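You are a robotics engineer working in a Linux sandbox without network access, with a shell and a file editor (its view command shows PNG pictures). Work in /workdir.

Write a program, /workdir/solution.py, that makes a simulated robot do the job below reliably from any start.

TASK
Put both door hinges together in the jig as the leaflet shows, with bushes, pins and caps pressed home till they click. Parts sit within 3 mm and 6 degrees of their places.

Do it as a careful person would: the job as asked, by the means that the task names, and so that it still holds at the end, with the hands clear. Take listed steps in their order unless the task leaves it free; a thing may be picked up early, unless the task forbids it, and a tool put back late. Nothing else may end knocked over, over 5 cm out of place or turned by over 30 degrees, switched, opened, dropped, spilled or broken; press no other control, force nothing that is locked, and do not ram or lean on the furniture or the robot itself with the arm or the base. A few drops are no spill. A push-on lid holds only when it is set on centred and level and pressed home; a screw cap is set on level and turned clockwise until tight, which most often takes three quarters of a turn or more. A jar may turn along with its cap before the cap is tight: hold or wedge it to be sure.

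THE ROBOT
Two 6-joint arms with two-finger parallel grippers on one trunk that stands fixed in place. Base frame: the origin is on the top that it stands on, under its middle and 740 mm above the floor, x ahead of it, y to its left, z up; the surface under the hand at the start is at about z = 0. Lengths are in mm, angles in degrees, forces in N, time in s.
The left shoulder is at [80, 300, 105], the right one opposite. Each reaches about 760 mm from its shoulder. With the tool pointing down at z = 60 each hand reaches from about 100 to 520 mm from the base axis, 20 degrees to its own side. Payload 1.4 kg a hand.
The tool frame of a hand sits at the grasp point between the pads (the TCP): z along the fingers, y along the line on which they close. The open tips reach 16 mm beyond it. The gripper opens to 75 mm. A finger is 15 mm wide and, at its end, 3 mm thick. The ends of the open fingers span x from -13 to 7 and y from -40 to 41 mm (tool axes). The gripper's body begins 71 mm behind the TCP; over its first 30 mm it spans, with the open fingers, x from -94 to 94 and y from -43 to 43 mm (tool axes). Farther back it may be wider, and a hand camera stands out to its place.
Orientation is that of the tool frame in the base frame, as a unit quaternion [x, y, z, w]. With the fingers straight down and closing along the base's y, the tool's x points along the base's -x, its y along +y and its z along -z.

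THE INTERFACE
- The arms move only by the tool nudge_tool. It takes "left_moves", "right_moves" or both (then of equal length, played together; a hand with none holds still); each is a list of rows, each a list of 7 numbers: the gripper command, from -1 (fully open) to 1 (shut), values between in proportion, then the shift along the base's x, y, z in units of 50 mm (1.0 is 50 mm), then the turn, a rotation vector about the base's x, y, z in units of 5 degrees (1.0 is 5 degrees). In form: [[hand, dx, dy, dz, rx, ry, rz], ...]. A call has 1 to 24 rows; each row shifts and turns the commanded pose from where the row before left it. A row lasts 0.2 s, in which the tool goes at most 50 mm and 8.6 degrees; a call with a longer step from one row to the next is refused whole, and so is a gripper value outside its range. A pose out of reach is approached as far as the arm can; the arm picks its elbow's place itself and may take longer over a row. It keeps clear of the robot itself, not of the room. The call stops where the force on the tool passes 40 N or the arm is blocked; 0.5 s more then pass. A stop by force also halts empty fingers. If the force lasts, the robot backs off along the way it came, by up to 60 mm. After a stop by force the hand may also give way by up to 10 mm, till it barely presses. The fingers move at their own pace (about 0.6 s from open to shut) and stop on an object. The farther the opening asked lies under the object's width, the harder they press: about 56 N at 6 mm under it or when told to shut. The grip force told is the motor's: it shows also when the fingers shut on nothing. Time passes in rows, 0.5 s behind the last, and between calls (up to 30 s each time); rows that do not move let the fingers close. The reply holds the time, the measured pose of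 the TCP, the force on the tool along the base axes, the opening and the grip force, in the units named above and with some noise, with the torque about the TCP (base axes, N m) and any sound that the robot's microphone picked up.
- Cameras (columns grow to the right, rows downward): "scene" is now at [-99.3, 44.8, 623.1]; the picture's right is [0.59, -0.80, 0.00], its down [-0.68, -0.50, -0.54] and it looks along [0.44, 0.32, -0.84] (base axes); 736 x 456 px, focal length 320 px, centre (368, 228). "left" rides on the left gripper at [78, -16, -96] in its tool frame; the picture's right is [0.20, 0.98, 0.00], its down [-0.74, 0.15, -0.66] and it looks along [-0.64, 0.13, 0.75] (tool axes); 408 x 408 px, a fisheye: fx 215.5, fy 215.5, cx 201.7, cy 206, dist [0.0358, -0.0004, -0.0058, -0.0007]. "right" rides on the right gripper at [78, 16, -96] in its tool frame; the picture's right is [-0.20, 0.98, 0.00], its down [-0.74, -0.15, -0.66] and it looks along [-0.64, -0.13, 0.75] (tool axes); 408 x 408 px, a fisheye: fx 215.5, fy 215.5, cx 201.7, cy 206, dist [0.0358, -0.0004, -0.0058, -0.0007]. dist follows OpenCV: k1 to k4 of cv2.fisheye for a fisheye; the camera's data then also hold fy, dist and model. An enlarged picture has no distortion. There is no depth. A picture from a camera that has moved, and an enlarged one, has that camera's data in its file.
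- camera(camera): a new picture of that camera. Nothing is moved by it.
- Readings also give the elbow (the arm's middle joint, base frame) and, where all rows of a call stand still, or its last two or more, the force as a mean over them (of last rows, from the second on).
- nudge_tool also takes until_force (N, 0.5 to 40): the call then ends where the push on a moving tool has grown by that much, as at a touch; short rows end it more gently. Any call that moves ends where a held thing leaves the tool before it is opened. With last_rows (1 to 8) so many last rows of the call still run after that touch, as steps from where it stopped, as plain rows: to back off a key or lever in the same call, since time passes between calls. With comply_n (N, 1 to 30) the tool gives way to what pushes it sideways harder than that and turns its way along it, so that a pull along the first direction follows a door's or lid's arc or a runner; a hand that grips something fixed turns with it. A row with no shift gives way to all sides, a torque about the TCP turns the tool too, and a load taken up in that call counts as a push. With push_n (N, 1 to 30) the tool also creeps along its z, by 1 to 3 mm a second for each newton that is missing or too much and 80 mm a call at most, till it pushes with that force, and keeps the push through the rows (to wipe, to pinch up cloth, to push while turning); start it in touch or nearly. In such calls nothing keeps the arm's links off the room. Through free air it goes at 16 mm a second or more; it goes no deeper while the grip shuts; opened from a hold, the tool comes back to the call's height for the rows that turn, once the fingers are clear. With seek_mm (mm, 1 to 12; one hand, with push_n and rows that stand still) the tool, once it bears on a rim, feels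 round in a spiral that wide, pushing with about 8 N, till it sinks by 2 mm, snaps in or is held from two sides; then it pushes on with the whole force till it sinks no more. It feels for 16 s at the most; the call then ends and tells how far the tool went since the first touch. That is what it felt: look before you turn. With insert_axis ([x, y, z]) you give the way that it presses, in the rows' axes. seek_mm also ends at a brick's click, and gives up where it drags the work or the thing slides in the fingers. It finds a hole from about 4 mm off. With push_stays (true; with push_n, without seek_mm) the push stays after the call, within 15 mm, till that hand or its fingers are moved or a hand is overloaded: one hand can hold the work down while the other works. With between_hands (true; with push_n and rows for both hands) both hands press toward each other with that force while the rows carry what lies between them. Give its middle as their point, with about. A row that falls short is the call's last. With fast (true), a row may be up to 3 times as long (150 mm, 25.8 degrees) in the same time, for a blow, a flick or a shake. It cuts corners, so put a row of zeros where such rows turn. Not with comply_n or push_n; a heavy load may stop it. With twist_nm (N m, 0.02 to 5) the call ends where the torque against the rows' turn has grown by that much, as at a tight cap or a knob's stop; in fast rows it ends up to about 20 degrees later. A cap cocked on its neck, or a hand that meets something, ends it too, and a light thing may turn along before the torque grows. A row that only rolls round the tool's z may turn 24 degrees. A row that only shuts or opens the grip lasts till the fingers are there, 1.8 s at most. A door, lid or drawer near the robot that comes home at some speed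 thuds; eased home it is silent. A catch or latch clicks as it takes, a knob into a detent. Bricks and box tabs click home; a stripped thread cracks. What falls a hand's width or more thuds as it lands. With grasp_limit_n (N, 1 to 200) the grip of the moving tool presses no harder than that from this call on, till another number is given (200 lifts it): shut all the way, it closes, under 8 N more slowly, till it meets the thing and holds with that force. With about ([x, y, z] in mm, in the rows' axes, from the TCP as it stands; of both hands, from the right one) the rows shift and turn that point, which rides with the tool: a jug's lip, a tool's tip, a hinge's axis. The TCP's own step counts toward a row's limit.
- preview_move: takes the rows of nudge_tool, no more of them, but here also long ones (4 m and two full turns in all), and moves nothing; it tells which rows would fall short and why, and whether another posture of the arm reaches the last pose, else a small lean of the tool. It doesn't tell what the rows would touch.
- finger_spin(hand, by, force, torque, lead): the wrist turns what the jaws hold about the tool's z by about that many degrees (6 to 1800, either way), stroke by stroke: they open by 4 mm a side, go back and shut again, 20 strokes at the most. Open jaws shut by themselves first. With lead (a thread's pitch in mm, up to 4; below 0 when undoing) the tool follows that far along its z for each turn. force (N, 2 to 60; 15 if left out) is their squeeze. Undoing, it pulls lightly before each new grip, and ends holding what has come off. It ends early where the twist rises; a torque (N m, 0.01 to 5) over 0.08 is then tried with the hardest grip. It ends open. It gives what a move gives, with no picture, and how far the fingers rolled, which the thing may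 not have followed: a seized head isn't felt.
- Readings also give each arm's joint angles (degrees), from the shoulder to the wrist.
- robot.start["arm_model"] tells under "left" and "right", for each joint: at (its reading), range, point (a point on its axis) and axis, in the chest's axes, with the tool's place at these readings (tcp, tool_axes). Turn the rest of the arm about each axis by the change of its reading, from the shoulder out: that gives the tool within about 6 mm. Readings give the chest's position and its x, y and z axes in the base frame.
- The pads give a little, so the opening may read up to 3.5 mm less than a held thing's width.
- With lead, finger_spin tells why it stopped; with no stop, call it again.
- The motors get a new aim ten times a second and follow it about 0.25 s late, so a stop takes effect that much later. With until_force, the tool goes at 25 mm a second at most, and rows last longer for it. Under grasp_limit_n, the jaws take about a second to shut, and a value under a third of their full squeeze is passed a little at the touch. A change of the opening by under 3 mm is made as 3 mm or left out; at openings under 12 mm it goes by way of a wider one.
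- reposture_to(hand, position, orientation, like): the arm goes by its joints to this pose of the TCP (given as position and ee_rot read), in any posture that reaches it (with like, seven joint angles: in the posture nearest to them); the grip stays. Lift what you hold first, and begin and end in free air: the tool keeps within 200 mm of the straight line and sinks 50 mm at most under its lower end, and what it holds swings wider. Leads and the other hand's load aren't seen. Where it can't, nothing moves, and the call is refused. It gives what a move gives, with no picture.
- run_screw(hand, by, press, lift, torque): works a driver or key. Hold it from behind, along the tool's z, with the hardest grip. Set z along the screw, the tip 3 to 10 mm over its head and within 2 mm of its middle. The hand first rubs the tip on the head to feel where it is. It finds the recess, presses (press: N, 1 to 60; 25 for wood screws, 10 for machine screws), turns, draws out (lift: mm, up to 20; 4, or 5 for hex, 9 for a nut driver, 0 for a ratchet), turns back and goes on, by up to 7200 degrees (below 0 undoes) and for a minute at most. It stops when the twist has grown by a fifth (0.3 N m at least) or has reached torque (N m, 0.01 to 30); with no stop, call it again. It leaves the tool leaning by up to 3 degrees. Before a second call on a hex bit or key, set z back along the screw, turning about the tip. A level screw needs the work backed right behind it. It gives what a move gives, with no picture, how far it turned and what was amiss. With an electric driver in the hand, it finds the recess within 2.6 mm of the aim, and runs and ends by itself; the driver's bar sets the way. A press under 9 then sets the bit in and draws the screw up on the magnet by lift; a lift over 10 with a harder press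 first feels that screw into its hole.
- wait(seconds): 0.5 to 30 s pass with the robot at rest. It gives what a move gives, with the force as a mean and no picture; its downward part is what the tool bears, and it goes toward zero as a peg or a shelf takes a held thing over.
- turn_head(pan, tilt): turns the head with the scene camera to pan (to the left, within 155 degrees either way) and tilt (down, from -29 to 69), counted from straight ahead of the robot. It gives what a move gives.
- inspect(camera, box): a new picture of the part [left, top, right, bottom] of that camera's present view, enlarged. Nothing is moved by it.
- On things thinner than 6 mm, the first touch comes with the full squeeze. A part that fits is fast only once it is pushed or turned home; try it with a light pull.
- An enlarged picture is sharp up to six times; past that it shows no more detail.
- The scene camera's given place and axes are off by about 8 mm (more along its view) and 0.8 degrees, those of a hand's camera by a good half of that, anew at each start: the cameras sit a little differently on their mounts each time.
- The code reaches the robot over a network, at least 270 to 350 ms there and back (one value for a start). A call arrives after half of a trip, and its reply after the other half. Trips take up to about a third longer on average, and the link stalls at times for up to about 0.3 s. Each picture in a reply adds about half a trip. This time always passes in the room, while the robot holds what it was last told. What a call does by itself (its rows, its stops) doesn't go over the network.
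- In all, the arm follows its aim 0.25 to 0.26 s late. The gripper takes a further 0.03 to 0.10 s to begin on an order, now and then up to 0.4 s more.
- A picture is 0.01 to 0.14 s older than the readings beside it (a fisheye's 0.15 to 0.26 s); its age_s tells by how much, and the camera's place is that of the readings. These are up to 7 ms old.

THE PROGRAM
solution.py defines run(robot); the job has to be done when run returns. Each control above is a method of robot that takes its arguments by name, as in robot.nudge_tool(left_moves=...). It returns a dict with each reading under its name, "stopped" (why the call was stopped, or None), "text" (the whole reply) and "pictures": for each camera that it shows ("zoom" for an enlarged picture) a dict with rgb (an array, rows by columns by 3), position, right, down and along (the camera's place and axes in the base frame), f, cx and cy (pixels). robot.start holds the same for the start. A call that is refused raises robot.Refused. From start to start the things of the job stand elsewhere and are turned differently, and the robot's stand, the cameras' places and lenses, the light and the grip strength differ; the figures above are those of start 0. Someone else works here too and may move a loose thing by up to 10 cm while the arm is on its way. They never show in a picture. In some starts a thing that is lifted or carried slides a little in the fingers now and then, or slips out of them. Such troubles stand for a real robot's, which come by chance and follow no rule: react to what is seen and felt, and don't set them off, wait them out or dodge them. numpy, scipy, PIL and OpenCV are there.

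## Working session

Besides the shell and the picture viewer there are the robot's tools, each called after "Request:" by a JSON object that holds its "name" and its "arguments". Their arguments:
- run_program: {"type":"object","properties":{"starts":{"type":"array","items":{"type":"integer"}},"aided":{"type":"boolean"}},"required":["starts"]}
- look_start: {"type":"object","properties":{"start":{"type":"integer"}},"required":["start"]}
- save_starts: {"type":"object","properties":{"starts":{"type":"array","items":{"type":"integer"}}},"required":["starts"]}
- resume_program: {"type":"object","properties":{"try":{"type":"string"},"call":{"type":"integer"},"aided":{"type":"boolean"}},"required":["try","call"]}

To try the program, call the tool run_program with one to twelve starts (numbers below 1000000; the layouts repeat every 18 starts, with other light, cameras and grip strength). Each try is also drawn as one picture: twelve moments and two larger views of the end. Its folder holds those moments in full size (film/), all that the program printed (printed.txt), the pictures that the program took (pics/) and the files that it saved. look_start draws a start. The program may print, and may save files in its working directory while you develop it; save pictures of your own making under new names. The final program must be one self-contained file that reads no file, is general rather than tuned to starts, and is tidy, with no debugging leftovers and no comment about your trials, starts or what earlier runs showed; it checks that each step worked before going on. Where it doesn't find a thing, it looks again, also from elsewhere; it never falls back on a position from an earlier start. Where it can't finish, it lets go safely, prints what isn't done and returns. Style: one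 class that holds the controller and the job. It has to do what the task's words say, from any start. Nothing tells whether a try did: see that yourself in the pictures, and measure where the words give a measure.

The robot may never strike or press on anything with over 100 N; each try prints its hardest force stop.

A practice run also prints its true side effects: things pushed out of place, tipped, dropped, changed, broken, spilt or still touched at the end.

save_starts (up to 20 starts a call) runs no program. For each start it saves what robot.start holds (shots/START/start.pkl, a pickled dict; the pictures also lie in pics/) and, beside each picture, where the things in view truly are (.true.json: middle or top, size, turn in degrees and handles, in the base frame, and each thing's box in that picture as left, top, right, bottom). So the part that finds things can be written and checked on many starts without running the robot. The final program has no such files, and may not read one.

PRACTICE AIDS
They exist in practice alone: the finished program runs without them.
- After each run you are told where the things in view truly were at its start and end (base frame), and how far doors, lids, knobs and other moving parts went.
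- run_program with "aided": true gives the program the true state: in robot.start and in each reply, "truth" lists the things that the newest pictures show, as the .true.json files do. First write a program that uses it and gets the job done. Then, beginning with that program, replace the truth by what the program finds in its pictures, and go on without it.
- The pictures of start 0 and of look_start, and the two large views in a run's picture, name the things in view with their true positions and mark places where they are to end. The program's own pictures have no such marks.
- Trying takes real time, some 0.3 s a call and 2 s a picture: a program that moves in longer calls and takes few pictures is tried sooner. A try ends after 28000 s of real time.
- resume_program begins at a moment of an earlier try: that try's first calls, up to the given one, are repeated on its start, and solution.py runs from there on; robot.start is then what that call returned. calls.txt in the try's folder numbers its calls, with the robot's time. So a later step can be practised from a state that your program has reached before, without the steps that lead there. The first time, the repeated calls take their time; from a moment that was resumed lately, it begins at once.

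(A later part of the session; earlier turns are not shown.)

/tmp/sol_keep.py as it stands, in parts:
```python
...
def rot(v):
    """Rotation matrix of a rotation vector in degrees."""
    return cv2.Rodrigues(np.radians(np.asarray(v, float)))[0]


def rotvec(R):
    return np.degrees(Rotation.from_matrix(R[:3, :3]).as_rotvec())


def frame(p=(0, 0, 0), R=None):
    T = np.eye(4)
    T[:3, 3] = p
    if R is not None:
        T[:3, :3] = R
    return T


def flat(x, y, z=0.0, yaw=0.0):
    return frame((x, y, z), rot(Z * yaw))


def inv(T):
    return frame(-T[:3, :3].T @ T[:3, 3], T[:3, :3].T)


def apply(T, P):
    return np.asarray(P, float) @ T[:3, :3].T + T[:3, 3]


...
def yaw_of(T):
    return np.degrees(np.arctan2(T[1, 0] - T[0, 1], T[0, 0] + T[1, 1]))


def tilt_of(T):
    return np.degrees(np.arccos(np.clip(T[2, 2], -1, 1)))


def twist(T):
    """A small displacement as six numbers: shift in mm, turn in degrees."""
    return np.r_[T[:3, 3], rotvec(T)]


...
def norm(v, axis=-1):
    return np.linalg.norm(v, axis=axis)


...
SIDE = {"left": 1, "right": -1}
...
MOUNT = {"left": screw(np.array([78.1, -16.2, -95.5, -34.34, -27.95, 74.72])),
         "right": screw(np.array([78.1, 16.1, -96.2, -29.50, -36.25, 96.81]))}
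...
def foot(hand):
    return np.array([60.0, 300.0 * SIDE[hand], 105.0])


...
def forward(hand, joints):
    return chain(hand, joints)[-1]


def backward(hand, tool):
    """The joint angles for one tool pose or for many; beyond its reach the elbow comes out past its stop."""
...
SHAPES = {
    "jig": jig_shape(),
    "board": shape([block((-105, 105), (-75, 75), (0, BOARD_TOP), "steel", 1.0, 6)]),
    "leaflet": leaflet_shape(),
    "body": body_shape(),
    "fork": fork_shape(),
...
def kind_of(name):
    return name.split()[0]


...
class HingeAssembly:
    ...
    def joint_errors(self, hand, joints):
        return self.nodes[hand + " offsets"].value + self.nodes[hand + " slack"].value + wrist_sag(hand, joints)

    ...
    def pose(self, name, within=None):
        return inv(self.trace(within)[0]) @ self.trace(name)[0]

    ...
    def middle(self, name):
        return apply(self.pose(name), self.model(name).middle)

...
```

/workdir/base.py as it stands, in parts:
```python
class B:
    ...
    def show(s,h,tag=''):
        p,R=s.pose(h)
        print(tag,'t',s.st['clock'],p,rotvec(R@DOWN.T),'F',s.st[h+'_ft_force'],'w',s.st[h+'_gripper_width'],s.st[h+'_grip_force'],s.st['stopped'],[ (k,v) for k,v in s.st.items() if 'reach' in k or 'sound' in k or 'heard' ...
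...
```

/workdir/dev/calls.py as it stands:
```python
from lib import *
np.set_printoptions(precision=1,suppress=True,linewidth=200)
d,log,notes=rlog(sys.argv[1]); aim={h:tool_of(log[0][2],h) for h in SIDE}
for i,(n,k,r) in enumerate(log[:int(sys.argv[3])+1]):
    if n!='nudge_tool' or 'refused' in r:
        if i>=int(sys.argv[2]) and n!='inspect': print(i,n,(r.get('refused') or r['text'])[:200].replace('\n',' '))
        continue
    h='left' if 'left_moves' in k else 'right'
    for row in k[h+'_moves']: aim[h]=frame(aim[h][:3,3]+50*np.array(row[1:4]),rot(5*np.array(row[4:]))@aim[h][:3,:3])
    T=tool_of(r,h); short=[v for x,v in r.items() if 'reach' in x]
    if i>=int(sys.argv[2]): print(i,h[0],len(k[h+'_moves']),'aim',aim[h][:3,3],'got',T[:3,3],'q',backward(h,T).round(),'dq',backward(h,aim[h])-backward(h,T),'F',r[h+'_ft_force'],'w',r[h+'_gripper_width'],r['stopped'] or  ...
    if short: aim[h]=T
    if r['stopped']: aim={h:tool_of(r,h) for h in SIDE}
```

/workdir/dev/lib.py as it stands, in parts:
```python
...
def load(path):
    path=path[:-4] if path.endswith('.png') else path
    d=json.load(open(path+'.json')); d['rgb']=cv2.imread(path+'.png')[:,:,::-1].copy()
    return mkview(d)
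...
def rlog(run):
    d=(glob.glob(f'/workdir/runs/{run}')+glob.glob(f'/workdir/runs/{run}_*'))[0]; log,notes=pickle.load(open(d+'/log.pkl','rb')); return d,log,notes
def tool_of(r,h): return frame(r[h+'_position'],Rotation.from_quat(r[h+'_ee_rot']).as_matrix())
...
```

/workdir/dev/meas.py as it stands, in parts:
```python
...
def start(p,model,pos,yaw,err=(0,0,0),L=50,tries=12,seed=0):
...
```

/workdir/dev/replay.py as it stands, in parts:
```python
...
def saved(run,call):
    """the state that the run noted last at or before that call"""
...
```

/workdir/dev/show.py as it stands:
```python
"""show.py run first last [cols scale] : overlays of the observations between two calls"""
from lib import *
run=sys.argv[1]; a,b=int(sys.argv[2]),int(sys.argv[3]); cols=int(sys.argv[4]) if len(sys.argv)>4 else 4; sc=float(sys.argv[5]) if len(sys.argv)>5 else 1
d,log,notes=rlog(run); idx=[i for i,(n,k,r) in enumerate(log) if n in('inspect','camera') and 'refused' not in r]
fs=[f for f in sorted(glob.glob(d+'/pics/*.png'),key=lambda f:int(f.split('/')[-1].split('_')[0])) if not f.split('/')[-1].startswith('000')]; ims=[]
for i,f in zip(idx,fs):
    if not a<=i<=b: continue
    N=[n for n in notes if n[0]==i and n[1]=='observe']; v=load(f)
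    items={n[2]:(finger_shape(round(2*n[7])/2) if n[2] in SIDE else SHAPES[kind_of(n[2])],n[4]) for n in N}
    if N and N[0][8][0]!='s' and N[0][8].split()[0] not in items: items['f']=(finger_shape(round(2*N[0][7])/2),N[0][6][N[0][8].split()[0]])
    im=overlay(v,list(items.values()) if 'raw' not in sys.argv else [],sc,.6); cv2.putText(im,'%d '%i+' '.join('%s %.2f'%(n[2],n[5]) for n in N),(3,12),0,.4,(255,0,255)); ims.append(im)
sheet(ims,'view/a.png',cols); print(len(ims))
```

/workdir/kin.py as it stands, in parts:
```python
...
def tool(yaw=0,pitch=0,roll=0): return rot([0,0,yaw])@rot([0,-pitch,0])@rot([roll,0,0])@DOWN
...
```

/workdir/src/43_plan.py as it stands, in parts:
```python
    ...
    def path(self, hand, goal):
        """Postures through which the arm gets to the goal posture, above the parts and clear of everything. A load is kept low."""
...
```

View /workdir/runs/031_start28/film.png

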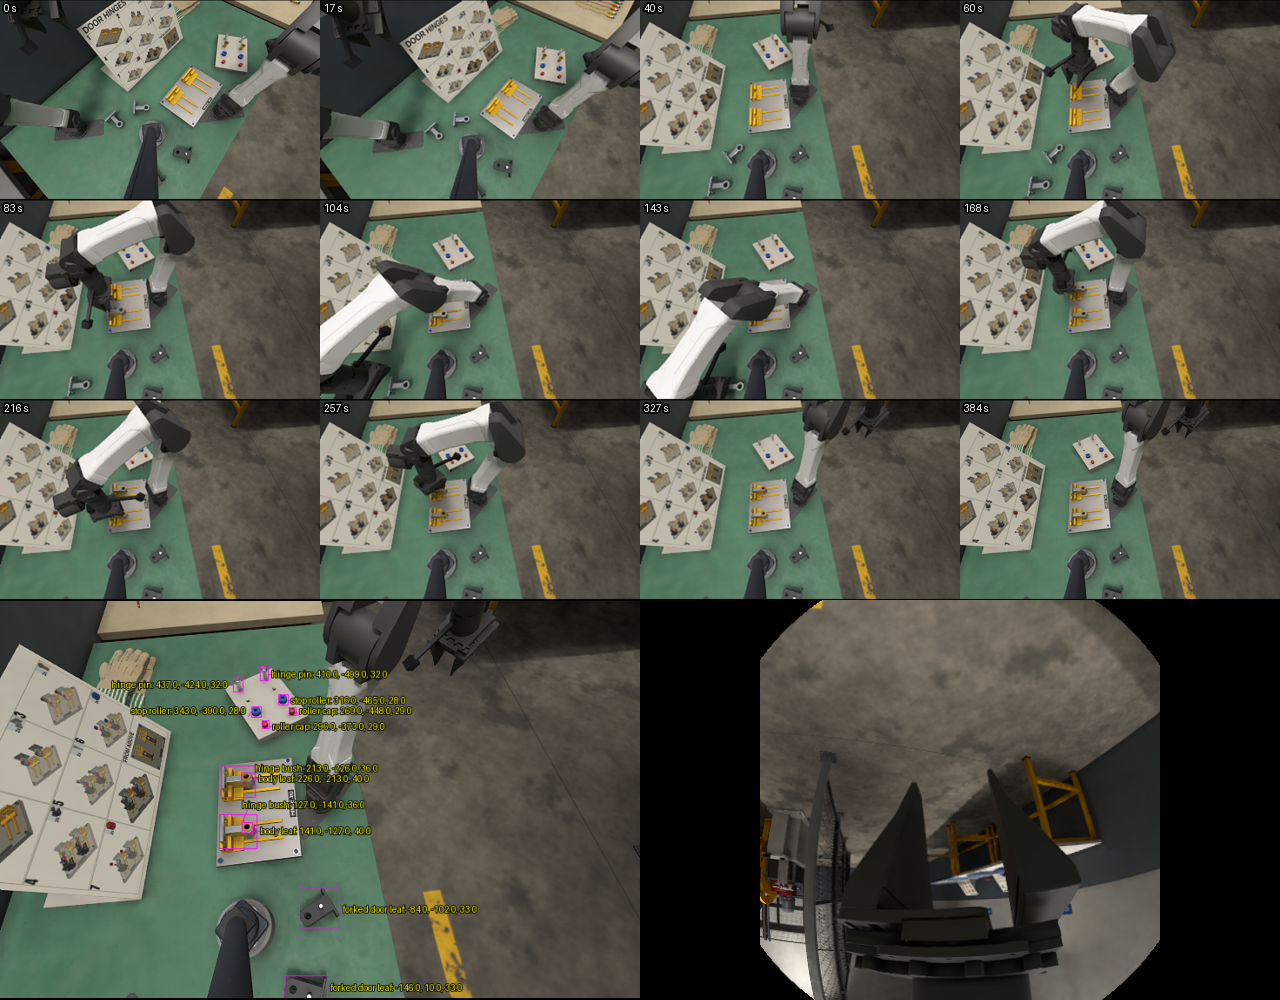

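```bash
cd /workdir; awk '/^#180 DONE/{f=1} f' runs/031_start35/log.txt | grep -v settle | head -14 | cut -c1-140; cd dev; python3 - <<'E'
import subprocess,cv2,numpy as np
ims=[]
for c in (185,215,221,225,229):
    subprocess.run(f'python3 show.py 031_start35 {c} {c} 1 0.6',shell=True,capture_output=True)
    im=cv2.imread('/workdir/view/a.png'); ims.append(cv2.resize(im,(260,260)))
cv2.imwrite('/workdir/view/b.png',np.hstack(ims))
E
cat replay.py; cat feas.py | head -30
```

```text
#180 DONE fork 0 266.7
#180 pick fork 1 right 27.238262290547592 30.0 [ 31.3  -31.3   85.99]
   #185 see fork 1    found 0.84 n 284 surprise 108.8 [-4.82  1.44  9.42  0.82  1.5   0.32]
   #185 see fork 1    found 0.83 n 287 surprise 49.3 [-4.94  1.37  9.51  0.85  1.61  0.42]
#185 !! fork 1 the fork 1 isn't where it was
#188 seek fork 1
   #189 see fork 1    found 0.49 n 175 surprise -1.0 [69.01 95.02 50.65]
   #190 see fork 1    found 0.44 n 246 surprise -1.0 [  90.73 -186.44   74.18]
   #191 see fork 1    found 0.56 n 150 surprise -1.0 [251.38 -40.33  75.24]
   #192 see fork 1    found 0.51 n  92 surprise -1.0 [ 123.36 -250.02   38.72]
#194 seek fork 1
   #195 see fork 1    found 0.37 n 301 surprise -1.0 [-67.81 -71.03  92.43]
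   #196 see fork 1    found 0.41 n  97 surprise -1.0 [-197.9   -89.62   85.69]
   #197 see fork 1    found 0.48 n 272 surprise -1.0 [ 193.69 -126.86   27.59]
"""state(run, call): the controller as it was when that call had returned and the next was about to be made (or at the end), with today's code."""
from lib import *
import io,contextlib,os
for _f in ['']: exec(compile('\n'.join(open(f).read() for f in sorted(glob.glob('/workdir/src/4*.py'))),'job','exec'))
class Stop(BaseException): pass
class Fake:
    class Refused(Exception): pass
    def __init__(s,run,upto):
        s.d,s.rec,_=rlog(run); s.upto=upto; s.log=[0]
        s.fs=[f for f in sorted(glob.glob(s.d+'/pics/*.png'),key=lambda f:int(f.split('/')[-1].split('_')[0])) if not f.split('/')[-1].startswith('000')]
        s.fs=dict(zip([i for i,x in enumerate(s.rec) if x[0]=='inspect' and 'refused' not in x[2]],s.fs))
        s.start=dict(s.rec[0][2]); s.start['pictures']={c:{**p,'rgb':cv2.imread(s.d+'/pics/000_%s.png'%c)[:,:,::-1]} for c,p in s.start['pictures'].items()}
    def note(s,*a): pass
    def __getattr__(s,name):
        def call(**k):
            i=len(s.log)
            if i>s.upto or i>=len(s.rec): raise Stop()
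            n,kk,r=s.rec[i]; assert n==name,(i,n,name); s.log.append(0)
            if 'refused' in r: raise s.Refused(r['refused'])
            if n=='inspect': r={**r,'pictures':{'zoom':{**r['pictures']['zoom'],'rgb':cv2.imread(s.fs[i])[:,:,::-1]}}}
            return r
        return call
def state(run,upto):
    cache='/tmp/state_%s_%d.pkl'%(run,upto); r=Fake(run,upto)
    if not os.path.exists(cache):
        ns={'__name__':'old'}; exec(compile(open(r.d+'/solution.py').read(),'old','exec'),ns); d=ns['Dev'](r)
        with contextlib.redirect_stdout(io.StringIO()):
            try: d.work()
            except (Stop,ns['Abort'],RuntimeError): pass
            except AssertionError as e: print('DIVERGED',e,file=sys.stderr)
        pickle.dump({k:v for k,v in vars(d).items() if k!='robot'},open(cache,'wb'))
    c=HingeAssembly(r); fresh={h:vars(a) for h,a in c.arms.items()}; vars(c).update(pickle.load(open(cache,'rb')))
    for h,a in c.arms.items():
        for k,v in fresh[h].items(): vars(a).setdefault(k,v)
    r.upto=10**6; r.log=[0]*(upto+1)
    return c
def saved(run,call):
    """the state that the run noted last at or before that call"""
    import zlib
    r=Fake(run,10**6); k,_,blob=[n for n in rlog(run)[2] if n[1]=='state' and n[0]<=call][-1]
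    c=HingeAssembly(r); fresh={h:vars(a) for h,a in c.arms.items()}; vars(c).update(pickle.loads(zlib.decompress(blob))); c.bench=np.float32(c.bench)/255
    for h,a in c.arms.items():
        for key,v in fresh[h].items(): vars(a).setdefault(key,v)
    r.log=[0]*(k+1); return c
from lib import *
exec(''.join(open(f).read()+'\n' for f in sorted(glob.glob('/workdir/src/4*.py'))))
L=pickle.load(open('/workdir/dev/layouts.pkl','rb'))
for s_,j_ in {3:(159.3,-194.2,-45),10:(159.3,-194.2,-45),8:(124.8,-200,-90),12:(124.8,200,-90)}.items(): L[s_]['jig']=j_
def world(s):
    r=SimpleNamespace(start=pickle.load(open(f'/workdir/shots/{s}/start.pkl','rb'))); d=HingeAssembly(r); J=flat(*L[s]['jig'][:2],0,L[s]['jig'][2]); sg=(1,)*6
    d.declare('jig',None,J,sg); c={}
    for t in L[s]['things']:
        k={'body leaf':'body','forked door leaf':'fork','hinge parts board':'board','leaflet':'leaflet'}.get(t['name'])
        if not k: continue
        T=flat(*t['centre'][:2],0,t['yaw'])@frame((0,{'body':-19.5,'fork':18}.get(k,0),0)); n=k if k in('board','leaflet') else '%s %d'%(k,c.setdefault(k,0)); c[k]=c.get(k,0)+1
        d.declare(n,None,T,sg)
    if 'leaflet' not in d.nodes: d.declare('leaflet',None,J@frame((0,340,0)),sg)
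    d.wall=np.r_[-J[:3,1],(d.bounds('leaflet')@J[:3,1]).max()]
    if 'board' in d.nodes:
      for k,(x,z) in BOARD.items():
        for i,y in enumerate((-40,40)): d.declare('%s %d'%(k,i),None,d.pose('board')@frame((x,y,z)),sg)
    G=apply(inv(J),GRID); d.bench=np.float32((G[...,1]>-230)&(G[...,1]<420)&(abs(GRID[...,1])<850)&(foot_gap(GRID)>0)&(norm(GRID)>60))
    for h in SIDE: d.choose_rest(h)
    return d
if __name__=='__main__':
  for s in map(int,sys.argv[1:]):
    d=world(s); out=[]; t=time.time()
    for n in PARTS:
        for steep in (False,True):
            g=grips_of(kind_of(n),steep)
            b={h:d.grip_costs(h,n,g,d.way_in(n),7) for h in SIDE}
            a={h:d.grip_costs(h,n,g,d.way_up(n,d.pose(n)),14) for h in SIDE} if n in d.nodes else {h:0*g.dislike for h in SIDE}
            c=d.best_carry(g,a,b)
            if c.cost<40: break
```

View /workdir/view/b.png

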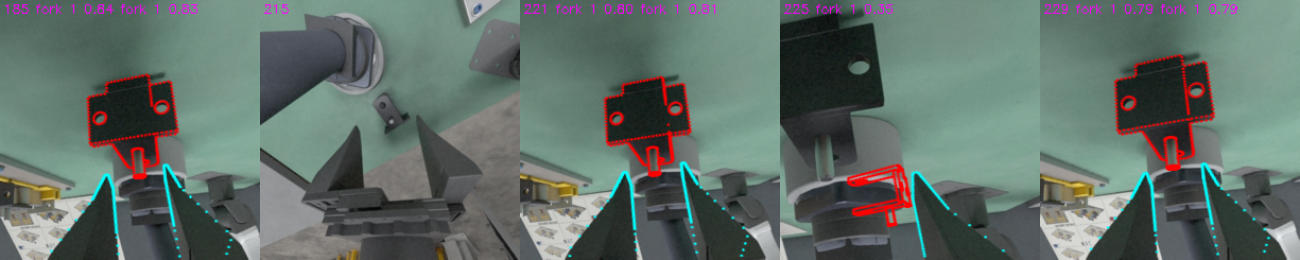

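```bash
cd /workdir/dev; cat > t1.py <<'E'
from replay import *
np.set_printoptions(precision=2,suppress=True,linewidth=200)
run='031_start35'
d,log,notes=rlog(run)
c=saved(run,185)
print('offs',c.nodes['right offsets'].value, np.sqrt(np.diag(c.cov)[c.nodes['right offsets'].slot]))
print('fork est',c.middle('fork 1'),yaw_of(c.pose('fork 1')),np.sqrt(np.diag(c.cov)[c.nodes['fork 1'].slot]))
F=flat(-71,-70,0,-46)@frame((0,18,0)); print(apply(F,SHAPES['fork'].middle))
for n in notes:
    if n[1]=='observe' and n[0] in(185,221,229,215,214,213,212,211) and n[2]=='fork 1' and n[5]>.6:
        r=[x[2] for x in log[:n[0]] if 'right_position' in x[2]][-1]
        q=backward('right',tool_of(r,'right'))
        cam=F@inv(n[4]); tool=cam@inv(c.nodes['right camera'].value)
        qt=backward('right',tool)
        print(n[0],'q',q.round(),'err',qt-q,'model',c.joint_errors('right',q), 'dpos',tool[:3,3]-forward('right',q+c.joint_errors('right',q))[:3,3],r['right_ft_force'])
E
python3 t1.py; python3 calls.py 031_start35 181 186 | cut -c1-220
```

```text
offs [ 0.13  0.5   0.53  3.01 -0.74  0.28] [0.55 0.1  0.09 0.11 0.1  0.14]
fork est [-81.7  -68.85  32.41] -46.21095808086289 [3.02 3.37 0.29 0.32 0.32 3.2 ]
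[-71.  -70.   32.5]
185 q [140.   1.  24.  66. -39.  98.] err [-1.8  -0.74  3.57  1.23  0.36 -1.97] model [ 0.13  0.5   0.53  3.   -0.52  0.29] dpos [12.89 -3.2  -8.6 ] [-0.8, 0.1, 0.2]
185 q [140.   1.  24.  66. -39.  98.] err [-1.85 -0.6   3.44  1.35  0.4  -1.92] model [ 0.13  0.5   0.53  3.   -0.52  0.29] dpos [12.91 -3.08 -8.66] [-0.8, 0.1, 0.2]
221 q [141.   2.  24.  66. -39.  98.] err [-1.71 -0.43  3.3   1.64  0.33 -1.68] model [ 0.13  0.5   0.53  3.   -0.52  0.29] dpos [12.87 -3.27 -8.64] [-1.1, 1.3, 1.0]
221 q [141.   2.  24.  66. -39.  98.] err [-1.7  -0.3   3.2   1.76  0.3  -1.6 ] model [ 0.13  0.5   0.53  3.   -0.52  0.29] dpos [12.85 -3.19 -8.72] [-1.1, 1.3, 1.0]
229 q [137.  -0.  25.  63. -39.  94.] err [-1.52 -0.3   3.13  1.72  0.33 -1.66] model [ 0.13  0.5   0.53  3.05 -0.52  0.29] dpos [11.43 -3.87 -8.65] [-3.1, 1.0, 1.4]
229 q [137.  -0.  25.  63. -39.  94.] err [-1.54 -0.17  3.    1.86  0.35 -1.58] model [ 0.13  0.5   0.53  3.05 -0.52  0.29] dpos [11.44 -3.79 -8.7 ] [-3.1, 1.0, 1.4]
181 preview_move every row is in reach
182 r 24 aim [-107.4  -69.3  105.2] got [-103.9  -72.6  103.6] q [139.  -0.  21.  69. -37.  96.] dq [ 0.4  0.6 -0.7 -0.1 -0.8  0.7] F [1.9, -0.2, -0.7] w 43.7   
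183 preview_move every row is in reach
184 r 3 aim [-103.1  -69.8   84.4] got [-104.7  -70.3   86.6] q [140.   1.  24.  66. -39.  98.] dq [ 0.1  0.2  0.5 -0.4 -0.6  0.1] F [-0.8, 0.1, 0.2] w 43.7   
186 r 1 aim [-105.8  -69.4  101.5] got [-105.   -70.4   94.9] q [140.   1.  23.  68. -39.  98.] dq [-0.  -0.7 -0.8  0.6 -0.1  0.1] F [0.8, 0.2, -1.4] w 43.7   
```

```bash
cd /workdir/dev; cat > t2.py <<'E'
from replay import *
np.set_printoptions(precision=1,suppress=True,linewidth=200)
for run,call,truth in (('031_start35',185,[(212,-127),(297,-213)]),('031_start21',271,[(141,-128),(226,-212)]),('031_start28',180,[(141,-127),(226,-213)]),('031_start32',400,[(190,240),(190,360)]),('031_start33',400,[(209,-90),(210,-210)])):
    c=saved(run,call)
    print(run,[c.middle('body %d'%i) for i in (0,1)],truth,yaw_of(c.pose('jig')).round(1),tilt_of(c.pose('jig')).round(2),c.pose('jig')[2,3].round(1),[c.nodes[h+' offsets'].value for h in SIDE if c.arms[h].known], twist(c.nodes['scene camera'].value))
    print('   forks',[c.middle('fork %d'%i) for i in (0,1)])
E
python3 t2.py; python3 - <<'E'
import pickle,numpy as np
s=pickle.load(open('/workdir/shots/0/start.pkl','rb')); print(s['arm_model']['right'])
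E
```

```text
031_start35 [array([ 199.2, -128.5,   39.3]), array([ 284.2, -214.7,   38.8])] [(212, -127), (297, -213)] -45.4 0.28 -0.6 [array([ 0.1,  0.5,  0.5,  3. , -0.7,  0.3])] [  0.8   2.5 -10.5   0.1   0.2   0.2]
   forks [array([ 172.9, -155.3,   44.2]), array([-81.7, -68.9,  32.4])]
031_start21 [array([ 134.9, -127.9,   40.1]), array([ 220.7, -211.9,   39.4])] [(141, -128), (226, -212)] -44.5 0.57 -0.1 [array([-0.1,  0.3,  0.2,  1.3,  0.9, -2.1])] [  2.6   1.1 -15.4   0.3   0.4  -0.6]
   forks [array([ 108.8, -154.5,   44.9]), array([-188. ,  -47.6,   32.7])]
031_start28 [array([ 125.6, -129.2,   40.4]), array([ 211.4, -213.3,   39.5])] [(141, -127), (226, -213)] -44.4 0.21 -0.2 [array([ 0. ,  0.5, -0.1,  3.8,  0.5, -3.2])] [ 6.8  2.9  1.8 -0.4  0.7  0.3]
   forks [array([ -99.6, -102.3,   32.5]), array([-157.4,   22.6,   32.4])]
031_start32 [array([188.8, 241.8,  39.7]), array([188.2, 361.7,  40.3])] [(190, 240), (190, 360)] 90.3 0.47 -0.2 [array([-0.2,  0.4, -0.5,  1.3,  1.4, -1.6])] [ 6.2  1.   0.6 -0.2  0.3 -0.2]
   forks [array([226.9, 242.5,  43.7]), array([225.6, 361.8,  44.5])]
031_start33 [array([217. , -86.9,  39.2]), array([ 220. , -206.7,   39.5])] [(209, -90), (210, -210)] -88.3 0.33 -0.4 [array([ 0.6,  1.1, -0.8,  1.3,  2.6, -1.5]), array([ 1.3,  0.9, -1. , -1.5, -0.5, -0.8])] [-1.7 -1.5 -5.2  0.4 -0.4 -0.2]
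   forks [array([178.7, -88. ,  44.1]), array([ 183.1, -207.8,   44.1])]
{'at': [0.45, 25.18, 0.0, 76.1, 80.5, 89.73, 0.61], 'range': [[-148.0, 173.0], [-88.0, 118.0], [0.0, 0.0], [2.0, 175.0], [-88.0, 88.0], [2.0, 178.0], [-118.0, 118.0]], 'point': [[60.0, -300.0, -40.9], [80.0, -299.8, 0.0], [80.0, -299.8, 0.0], [192.3, -298.9, 238.9], [444.3, -297.0, 249.8], [481.5, -296.7, 174.7], [440.9, -296.9, 140.6]], 'axis': [[0.0, 0.0, 1.0], [-0.0078, 1.0, 0.0], [0.0, 0.0, 0.0], [-0.0078, 1.0, 0.0], [-0.0078, 1.0, 0.0], [-0.9995, -0.0078, 0.031], [-0.0311, 0.0045, -0.9995]], 'slides': [False, False, False, False, False, False, False], 'tcp': [392.9, -296.1, 11.0], 'tool_axes': [[-0.9995, 0.0028, 0.0311], [0.003, 1.0, 0.0044], [-0.0311, 0.0045, -0.9995]]}
```

```bash
cd /workdir; for r in runs/02[3-9]* runs/031*; do [ -f $r/log.txt ] && awk -v r=$r '/ pick /{p=$0; n=1} n&&/see (fork|body)/{split($0,a,"surprise"); s=a[2]+0; if(s>9) print substr(r,6), substr(p,1,24), $0; n=0}' $r/log.txt; done | cut -c1-150; cd dev; sed -i 's/flat(-71,-70,0,-46)/flat(-84,-71.5,0,-46)/' t1.py; python3 t1.py | tail -1;  python3 calls.py 031_start21 155 160 | cut -c1-200; awk '/^#154 pick/{f=1} f' ../runs/031_start21/log.txt | head -4
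```

```text
023_start10 #139 pick bush 1 right 6    #153 see body 1    found 0.71 n 200 surprise 21.8 [-0.76  1.32 -1.24 -0.62 -0.19  0.21]
023_start10 #178 pick fork 0 right 8    #183 see fork 0    found 0.85 n 309 surprise 11.8 [-3.76  4.5   2.77  0.52  0.76 -0.35]
023_start2 #34 pick body 0 left 10.    #37 see body 0    found 0.72 n 236 surprise 36.8 [-7.48  8.45  7.48  0.99  0.92 -1.28]
023_start2 #90 pick bush 0 left 6.1    #104 see body 0    found 0.77 n 157 surprise  9.4 [ 0.66  0.1  -0.45  0.25  0.22  0.12]
023_start2 #141 pick bush 1 left 6.    #156 see body 1    found 0.74 n 108 surprise 11.8 [ 0.11  0.11 -0.67 -0.31 -0.2   0.47]
023_start2 #205 pick fork 1 left 5.    #208 see fork 1    found 0.07 n 392 surprise 14.3 [11.32 -9.23  0.6   0.06 -0.12 -3.74]
023_start3 #21 pick body 0 right 8.    #26 see body 0    found 0.62 n 296 surprise 12.3 [-9.04 -1.34 -0.14 -0.99  0.99  1.49]
023_start3 #57 pick body 1 right 20    #62 see body 1    found 0.71 n 260 surprise 11.4 [-0.04  4.92  3.73 -0.29  0.69  0.41]
023_start3 #87 pick bush 0 right 5.    #103 see body 0    found 0.66 n 201 surprise 23.5 [ 0.85  0.76 -0.71 -0.49  0.28 -0.52]
023_start3 #124 pick bush 1 right 6    #139 see body 1    found 0.64 n 226 surprise 34.8 [ 0.15 -1.33 -0.94 -0.02  0.29 -0.61]
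023_start4 #27 pick body 0 left 9.2    #32 see body 0    found 0.66 n 290 surprise 15.1 [-1.44 -0.16 -3.04 -1.5  -0.34 -0.47]
023_start4 #68 pick body 1 right 9.    #71 see body 1    found 0.66 n 277 surprise  9.2 [-2.83  1.5   0.9  -0.92  0.75 -0.04]
023_start4 #231 pick bush 1 right 5    #246 see body 1    found 0.64 n 174 surprise 10.3 [-0.9  -0.29 -0.89 -0.03 -0.38  0.09]
023_start4 #302 pick fork 1 right 1    #305 see fork 1    found 0.69 n 314 surprise 10.0 [-1.18  1.21  3.   -0.06  0.98 -0.03]
023_start6 #33 pick body 0 right 10    #36 see body 0    found 0.69 n 273 surprise  9.9 [-0.52  2.37  3.89 -0.42  0.83  0.32]
023_start6 #65 pick body 1 right 16    #68 see body 1    found 0.72 n 302 surprise  9.2 [-0.86 -1.25  3.46 -0.4   0.13  0.31]
023_start6 #186 pick fork 1 right 8    #189 see fork 1    found 0.79 n 364 surprise 19.3 [-0.7   4.94  3.44  0.41  0.97  0.29]
023_start7 #29 pick body 0 left 10.    #32 see body 0    found 0.70 n 295 surprise 10.6 [ 1.47 -2.3  -1.55  1.42 -0.35  2.95]
023_start8 #61 pick body 1 right 10    #64 see body 1    found 0.73 n 259 surprise 11.2 [-3.04 -3.75 -1.44 -1.33 -0.08  0.81]
023_start8 #125 pick bush 1 right 1    #140 see body 1    found 0.80 n 151 surprise 22.6 [ 0.49  0.66 -1.82 -0.18  0.24 -0.75]
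023_start9 #32 pick body 0 left 10.    #37 see body 0    found 0.66 n 262 surprise  9.2 [-6.73 -1.14  0.79  0.89  0.34  0.64]
027_start21 #21 pick body 0 right 9.    #26 see body 0    found 0.69 n 265 surprise 17.0 [-10.36  -3.71   1.39  -1.27   0.88   2.34]
027_start21 #46 pick body 1 right 22    #49 see body 1    found 0.68 n 300 surprise 10.0 [-3.1  -1.19  2.65 -1.06  0.36  0.86]
027_start21 #98 pick bush 0 right 6.    #114 see body 0    found 0.70 n 196 surprise 15.9 [ 0.52  0.71 -0.93 -0.32  0.26 -0.56]
027_start27 #119 pick bush 1 left 6.    #133 see body 1    found 0.75 n 132 surprise 13.8 [ 0.96 -0.47 -2.16 -0.39  0.33 -0.04]
027_start27 #258 pick pin 1 left 6.1    #274 see fork 1    found 0.72 n 257 surprise 10.7 [-0.66 -0.78 -0.84  0.07  0.09  0.26]
027_start27 #322 pick roller 1 left     #337 see fork 1    found 0.76 n 188 surprise 10.3 [ 0.43  0.3  -0.69 -0.   -0.17 -0.24]
027_start29 #32 pick body 0 left 13.    #37 see body 0    found 0.67 n 238 surprise 13.8 [-9.57  3.38  2.23 -0.12  1.4   1.07]
027_start29 #43 pick body 0 left 21.    #46 see body 0    found 0.65 n 296 surprise 28.6 [ 2.92 -2.29  4.63  0.79  1.7  -0.31]
027_start29 #116 pick bush 0 left 5.    #130 see body 0    found 0.74 n 154 surprise 13.7 [-0.15 -0.55 -0.11  0.15  0.1   0.65]
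027_start29 #148 pick bush 1 left 7.    #162 see body 1    found 0.70 n 126 surprise 21.1 [-0.34 -0.85 -1.88 -0.09 -0.35 -0.74]
028_start21 #21 pick fork 1 right 18    #24 see fork 1    found 0.65 n 215 surprise  9.8 [ 2.96 -0.16 -0.71  2.29 -1.28 -1.09]
029_start21 #57 pick body 1 right 16    #60 see body 1    found 0.72 n 234 surprise 15.1 [ -2.2  -12.08   3.89  -0.68  -0.32   1.54]
029_start21 #125 pick bush 1 right 6    #138 see body 1    found 0.73 n 197 surprise 23.6 [ 1.52  0.1  -1.94  0.12  0.14 -0.81]
029_start24 #37 pick body 0 right 16    #40 see body 0    found 0.65 n 288 surprise 17.0 [-8.32 -0.37  6.64  1.11  0.64  0.51]
029_start24 #92 pick bush 0 right 6.    #107 see body 0    found 0.61 n 210 surprise  9.3 [-0.93  0.72 -0.6  -0.32 -0.13 -0.01]
029_start24 #127 pick bush 1 right 5    #143 see body 1    found 0.67 n 199 surprise 12.6 [ 0.66  0.71 -1.29 -0.37  0.24 -0.33]
029_start24 #189 pick fork 1 right 1    #192 see fork 1    found 0.75 n 306 surprise 15.1 [-4.12  3.25  3.13  0.37  0.89 -0.26]
029_start29 #30 pick body 0 left 10.    #35 see body 0    found 0.66 n 238 surprise 20.8 [-9.53  5.47  0.84  1.46  0.95  0.15]
029_start29 #61 pick body 1 left 33.    #64 see body 1    found 0.69 n 259 surprise 15.5 [-2.65 -0.7   4.58  0.89  0.22  0.95]
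029_start29 #89 pick bush 0 left 8.8    #104 see body 0    found 0.71 n 182 surprise 15.2 [0.41 0.31 0.55 0.37 0.39 0.26]
029_start29 #196 pick fork 1 left 5.    #199 see fork 1    found 0.17 n 383 surprise 17.2 [  0.72 -11.42   1.96  -0.17   0.19  -3.09]
029_start29 #329 pick roller 1 left     #343 see fork 1    found 0.74 n 198 surprise 12.8 [ 0.12  0.33 -0.81 -0.01 -0.24  0.02]
029_start31 #97 pick bush 0 right 8.    #113 see body 0    found 0.69 n 125 surprise 12.1 [ 0.29 -0.2  -1.2   0.13  0.29  0.6 ]
029_start31 #145 pick bush 1 right 6    #158 see body 1    found 0.66 n 195 surprise 10.8 [ 0.76  0.5  -0.55 -0.21  0.26 -0.17]
031_start21 #21 pick body 0 right 9.    #26 see body 0    found 0.70 n 269 surprise 15.6 [-9.46 -3.64  1.41 -1.28  0.76  2.03]
031_start21 #72 pick bush 0 right 6.    #87 see body 0    found 0.75 n 160 surprise 12.8 [ 0.48  0.81 -1.15 -0.35  0.21 -0.42]
031_start21 #110 pick bush 1 right 6    #126 see body 1    found 0.73 n 211 surprise 15.3 [ 1.24  0.22 -2.3   0.14 -0.   -0.61]
031_start28 #74 pick body 1 right 17    #77 see body 1    found 0.68 n 279 surprise 17.5 [ 1.88 -2.28  3.77 -1.14  0.99  0.05]
031_start28 #104 pick bush 0 right 6    #119 see body 0    found 0.65 n 140 surprise 17.8 [ 0.03  0.73 -0.27 -0.61 -0.13  0.19]
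031_start28 #138 pick bush 1 right 6    #153 see body 1    found 0.67 n 197 surprise 16.0 [-0.12  0.87 -1.3  -0.58  0.03  0.34]
031_start32 #38 pick body 0 left 21.    #41 see body 0    found 0.69 n 285 surprise 16.1 [-6.84 -1.89  1.76  1.19  0.88  0.3 ]
031_start32 #88 pick body 1 left 10.    #91 see body 1    found 0.56 n 295 surprise 10.3 [ 2.34  2.24 -3.6  -0.13  0.66  0.47]
031_start32 #111 pick bush 0 left 6.    #125 see body 0    found 0.73 n 149 surprise 11.9 [ 0.98 -0.16 -1.32 -0.03  0.32 -0.06]
031_start32 #332 pick roller 1 left     #345 see fork 1    found 0.78 n 176 surprise 10.8 [ 0.39  0.45 -0.41  0.08  0.01 -0.22]
031_start33 #78 pick body 1 right 14    #83 see body 1    found 0.70 n 266 surprise 11.6 [-3.23 -8.37  4.15 -1.08  0.2   0.83]
031_start33 #147 pick bush 1 right 6    #161 see body 1    found 0.71 n 178 surprise 20.6 [ 1.14  0.97 -1.47 -0.21  0.23 -0.66]
031_start33 #243 pick pin 0 right 4.    #259 see fork 0    found 0.74 n 265 surprise 14.9 [-0.14 -0.03 -0.02 -0.25  0.45  0.52]
031_start33 #321 pick roller 0 right    #334 see fork 0    found 0.69 n 131 surprise 10.0 [ 0.08  0.63 -0.36 -0.3   0.01 -0.09]
031_start34 #38 pick body 0 left 11.    #41 see body 0    found 0.71 n 262 surprise 19.4 [-5.14  0.76  2.4   1.54  0.24  0.6 ]
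031_start34 #67 pick body 1 left 25.    #70 see body 1    found 0.68 n 271 surprise  9.5 [-1.87  1.17  1.8   1.09  0.07  1.08]
031_start34 #84 pick body 1 left 11.    #89 see body 1    found 0.66 n 271 surprise 22.3 [ 5.97 -0.08 -5.97 -0.09  0.38  0.12]
031_start35 #28 pick body 0 right 9.    #33 see body 0    found 0.74 n 286 surprise 15.9 [-6.46  1.07  3.24  0.21  1.21  0.54]
031_start35 #115 pick bush 1 right 7    #130 see body 1    found 0.66 n 216 surprise  9.1 [ 0.84  0.16 -1.47  0.    0.18 -0.42]
031_start35 #151 pick fork 0 right 9    #154 see fork 0    found 0.83 n 362 surprise 13.4 [-2.24  3.28  3.33  0.48  0.68  0.37]
031_start35 #180 pick fork 1 right 2    #185 see fork 1    found 0.84 n 284 surprise 108.8 [-4.82  1.44  9.42  0.82  1.5   0.32]
031_start35 #216 pick fork 1 right 2    #221 see fork 1    found 0.80 n 346 surprise 103.8 [-1.32  6.69  8.95  0.74  1.71  0.05]
031_start35 #226 pick fork 1 right 2    #229 see fork 1    found 0.79 n 297 surprise 84.3 [-2.4  -9.79  8.49  0.69  1.64  0.13]
229 q [137.  -0.  25.  63. -39.  94.] err [0.62 2.15 0.68 3.61 0.49 1.2 ] model [ 0.13  0.5   0.53  3.05 -0.52  0.29] dpos [-1.56 -5.29 -8.7 ] [-3.1, 1.0, 1.4]
155 preview_move every row is in reach
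156 r 17 aim [-119.7 -145.3   85. ] got [-116.4 -142.3   88.6] q [115. -16.  42.  60.  19.  99.] dq [ 0.8  0.3  0.9 -0.9  0.5  0.8] F [0.5, -0.1, 0.4] w 43.7   
158 r 2 aim [-117.7 -142.9   61.8] got [-117.5 -142.8   66.9] q [116. -14.  46.  55.  18. 100.] dq [ 0.5  0.6  0.6 -1.  -0.6  0.3] F [-0.4, 1.4, 0.9] w 43.7   
160 r 4 aim [-118.9 -142.3   46.7] got [-117.9 -141.6   50.2] q [116. -13.  49.  50.  17. 100.] dq [ 0.7  0.4  0.3 -0.7 -0.6  0.5] F [1.1, 1.8, 0.7] w 43.7   
#154 pick fork 1 right 20.650027350329466 30.0 [-15.69  15.69  89.  ]
   #157 see fork 1    found 0.63 n 271 surprise  6.9 [-0.49  2.49  1.78  0.7  -0.13  0.83]
   #157 see fork 1    found 0.73 n 293 surprise  2.0 [-0.78  3.39  1.63  1.72  0.3   0.76]
   #159 see right     found 0.79 n 168 surprise 13.5 [ 0.45  0.08  0.06  0.23  0.16 -0.01]
```

```bash
cd /workdir/dev; cat > t3.py <<'E'
from replay import *
import os,re
np.set_printoptions(precision=1,suppress=True,linewidth=200)
rows=[]
for p in sorted(glob.glob('../runs/02[3-9]*')+glob.glob('../runs/03*')):
    if not os.path.exists(p+'/log.txt'): continue
    run=os.path.basename(p); d,log,notes=rlog(run); seen=set()
    for n in notes:
        if n[1]=='observe' and n[2] in('body 1','fork 0','fork 1') and n[7]!='scene camera' and n[5]>.55 and n[2] not in seen and not np.allclose(n[3],n[4]):
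            seen.add(n[2]); h=n[7].split()[0]
            r=[x[2] for x in log[:n[0]] if h+'_position' in x[2]][-1]
            q=backward(h,tool_of(r,h)); cam=tool_of(r,h)@MOUNT[h]
            mid=SHAPES[kind_of(n[2])].middle
            dp=cam[:3,:3]@(apply(n[4],mid)-apply(n[3],mid)); dr=cam[:3,:3]@rotvec(n[4]@inv(n[3]))
            R=rot(Z*q[0]); rows.append((run,n[2],h,q,(R.T@dp)[2],R.T@dr,norm(tool_of(r,h)[:2,3]-foot(h)[:2])))
rows.sort(key=lambda x:-x[3][0]*SIDE[x[2]])
for x in rows:
    if abs(x[3][0])>75 or abs(x[3][4])>15: print(x[0],x[1],x[2][0],x[3].round(),'r %.0f dz %.1f'%(x[6],x[4]),x[5][:2])
A=np.array([[1,np.cos(np.radians(x[3][0])),np.sin(np.radians(x[3][0]))*-SIDE[x[2]],np.sin(np.radians(x[3][4]))**2,x[6]/100,x[3][3]/50] for x in rows]); b=np.array([x[4] for x in rows])
w=np.linalg.lstsq(A,b,rcond=None)[0]; print(len(b),w,b.std(),(b-A@w).std())
E
python3 t3.py
```

```text
Traceback (most recent call last):
  File "/workdir/dev/t3.py", line 10, in <module>
    seen.add(n[2]); h=n[7].split()[0]
                      ^^^^^^^^^^
AttributeError: 'float' object has no attribute 'split'
```

```bash
cd /workdir/dev; sed -i "s/n\[7\]/n[8]/g" t3.py; python3 t3.py
```

```text
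029_start31 body 1 r [ -79.  -10.   33.   70.   23. -102.] r 219 dz 1.5 [-0.2 -0.1]
028_start31 body 1 r [-57. -17.  40.  55.  22. -58.] r 224 dz 0.9 [-2.7 -2.1]
023_start10 body 1 r [77. 21. -3. 69.  0. 85.] r 380 dz -2.0 [ 0.4 -0.8]
031_start34 body 1 l [-77.  33. -21.  75.  -1.  15.] r 387 dz 2.1 [-1.   0.2]
023_start4 fork 0 r [77. 25. -8. 73.  2. 67.] r 371 dz 2.1 [-0.  -0.3]
031_start32 body 1 l [ -77.   32.  -17.   77.    8. -103.] r 415 dz 1.3 [ 0.2 -0.2]
031_start35 body 1 r [ 80.  27. -11.  54. -12.  39.] r 444 dz 2.3 [ 0.6 -0.2]
023_start4 fork 1 r [ 81.  50. -49.  76. -15.  52.] r 496 dz 3.0 [ 0.6 -0.8]
023_start6 fork 0 r [81. -3. 25. 66. -3. 43.] r 233 dz 1.2 [ 0.1 -0.3]
029_start24 fork 0 r [82. -3. 25. 66. -3. 43.] r 231 dz 1.5 [ 0.1 -0.4]
029_start21 body 1 r [ 88.  37. -30.  75.  -1.  -1.] r 419 dz 3.5 [0.6 0.4]
028_start21 body 1 r [ 88.  39. -31.  77.   1.  -4.] r 414 dz 5.8 [ 1. -2.]
028_start29 body 1 l [-89.  18.   0.  72.   0.  35.] r 316 dz -0.5 [-0.6 -1.3]
027_start21 body 1 r [89. 21. -4. 46.  2. -1.] r 440 dz 2.4 [ 1.  -0.3]
031_start21 body 1 r [ 89.  38. -31.  76.   0.  -2.] r 419 dz 1.6 [ 1.1 -0.2]
023_start3 body 1 r [ 90.  38. -27.  76.   0.  89.] r 447 dz 3.6 [ 0.3 -0.7]
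031_start28 body 1 r [ 94.  37. -30.  74.   2. -32.] r 431 dz 3.2 [ 1.5 -0.3]
023_start6 body 1 r [ 94.  34. -20.  65.  -9.  35.] r 431 dz 3.2 [0.3 0.3]
031_start35 fork 0 r [106. -19.  39.  70.   4.  39.] r 156 dz 3.4 [ 0.2 -0.8]
028_start21 fork 1 r [114. -15.  42.  60.  21.  97.] r 238 dz -1.5 [-2.1  1.6]
029_start21 fork 1 r [114. -15.  42.  60.  19.  99.] r 237 dz 1.9 [-0.6  0.3]
031_start21 fork 1 r [115. -16.  42.  60.  19.  99.] r 237 dz 1.6 [-0.7  0.2]
027_start21 fork 1 r [115. -16.  42.  60.  19. 100.] r 236 dz 1.8 [-0.6  0.2]
023_start6 fork 1 r [124.  -8.  30.  69.  -7. 109.] r 247 dz 3.5 [-0.7 -0.8]
023_start10 fork 0 r [127.  -5.  26.  59.  -8.  59.] r 266 dz 2.9 [-0.  -0.9]
029_start24 fork 1 r [129.  -7.  28.  71. -12. 113.] r 244 dz 3.2 [-0.7 -0.7]
031_start35 fork 1 r [140.   1.  24.  66. -39.  98.] r 283 dz 9.4 [-1.  -1.4]
55 [-1.6 -2.7  0.5  9.8  0.5  1.1] 2.1385731408498034 1.516274669343345
```

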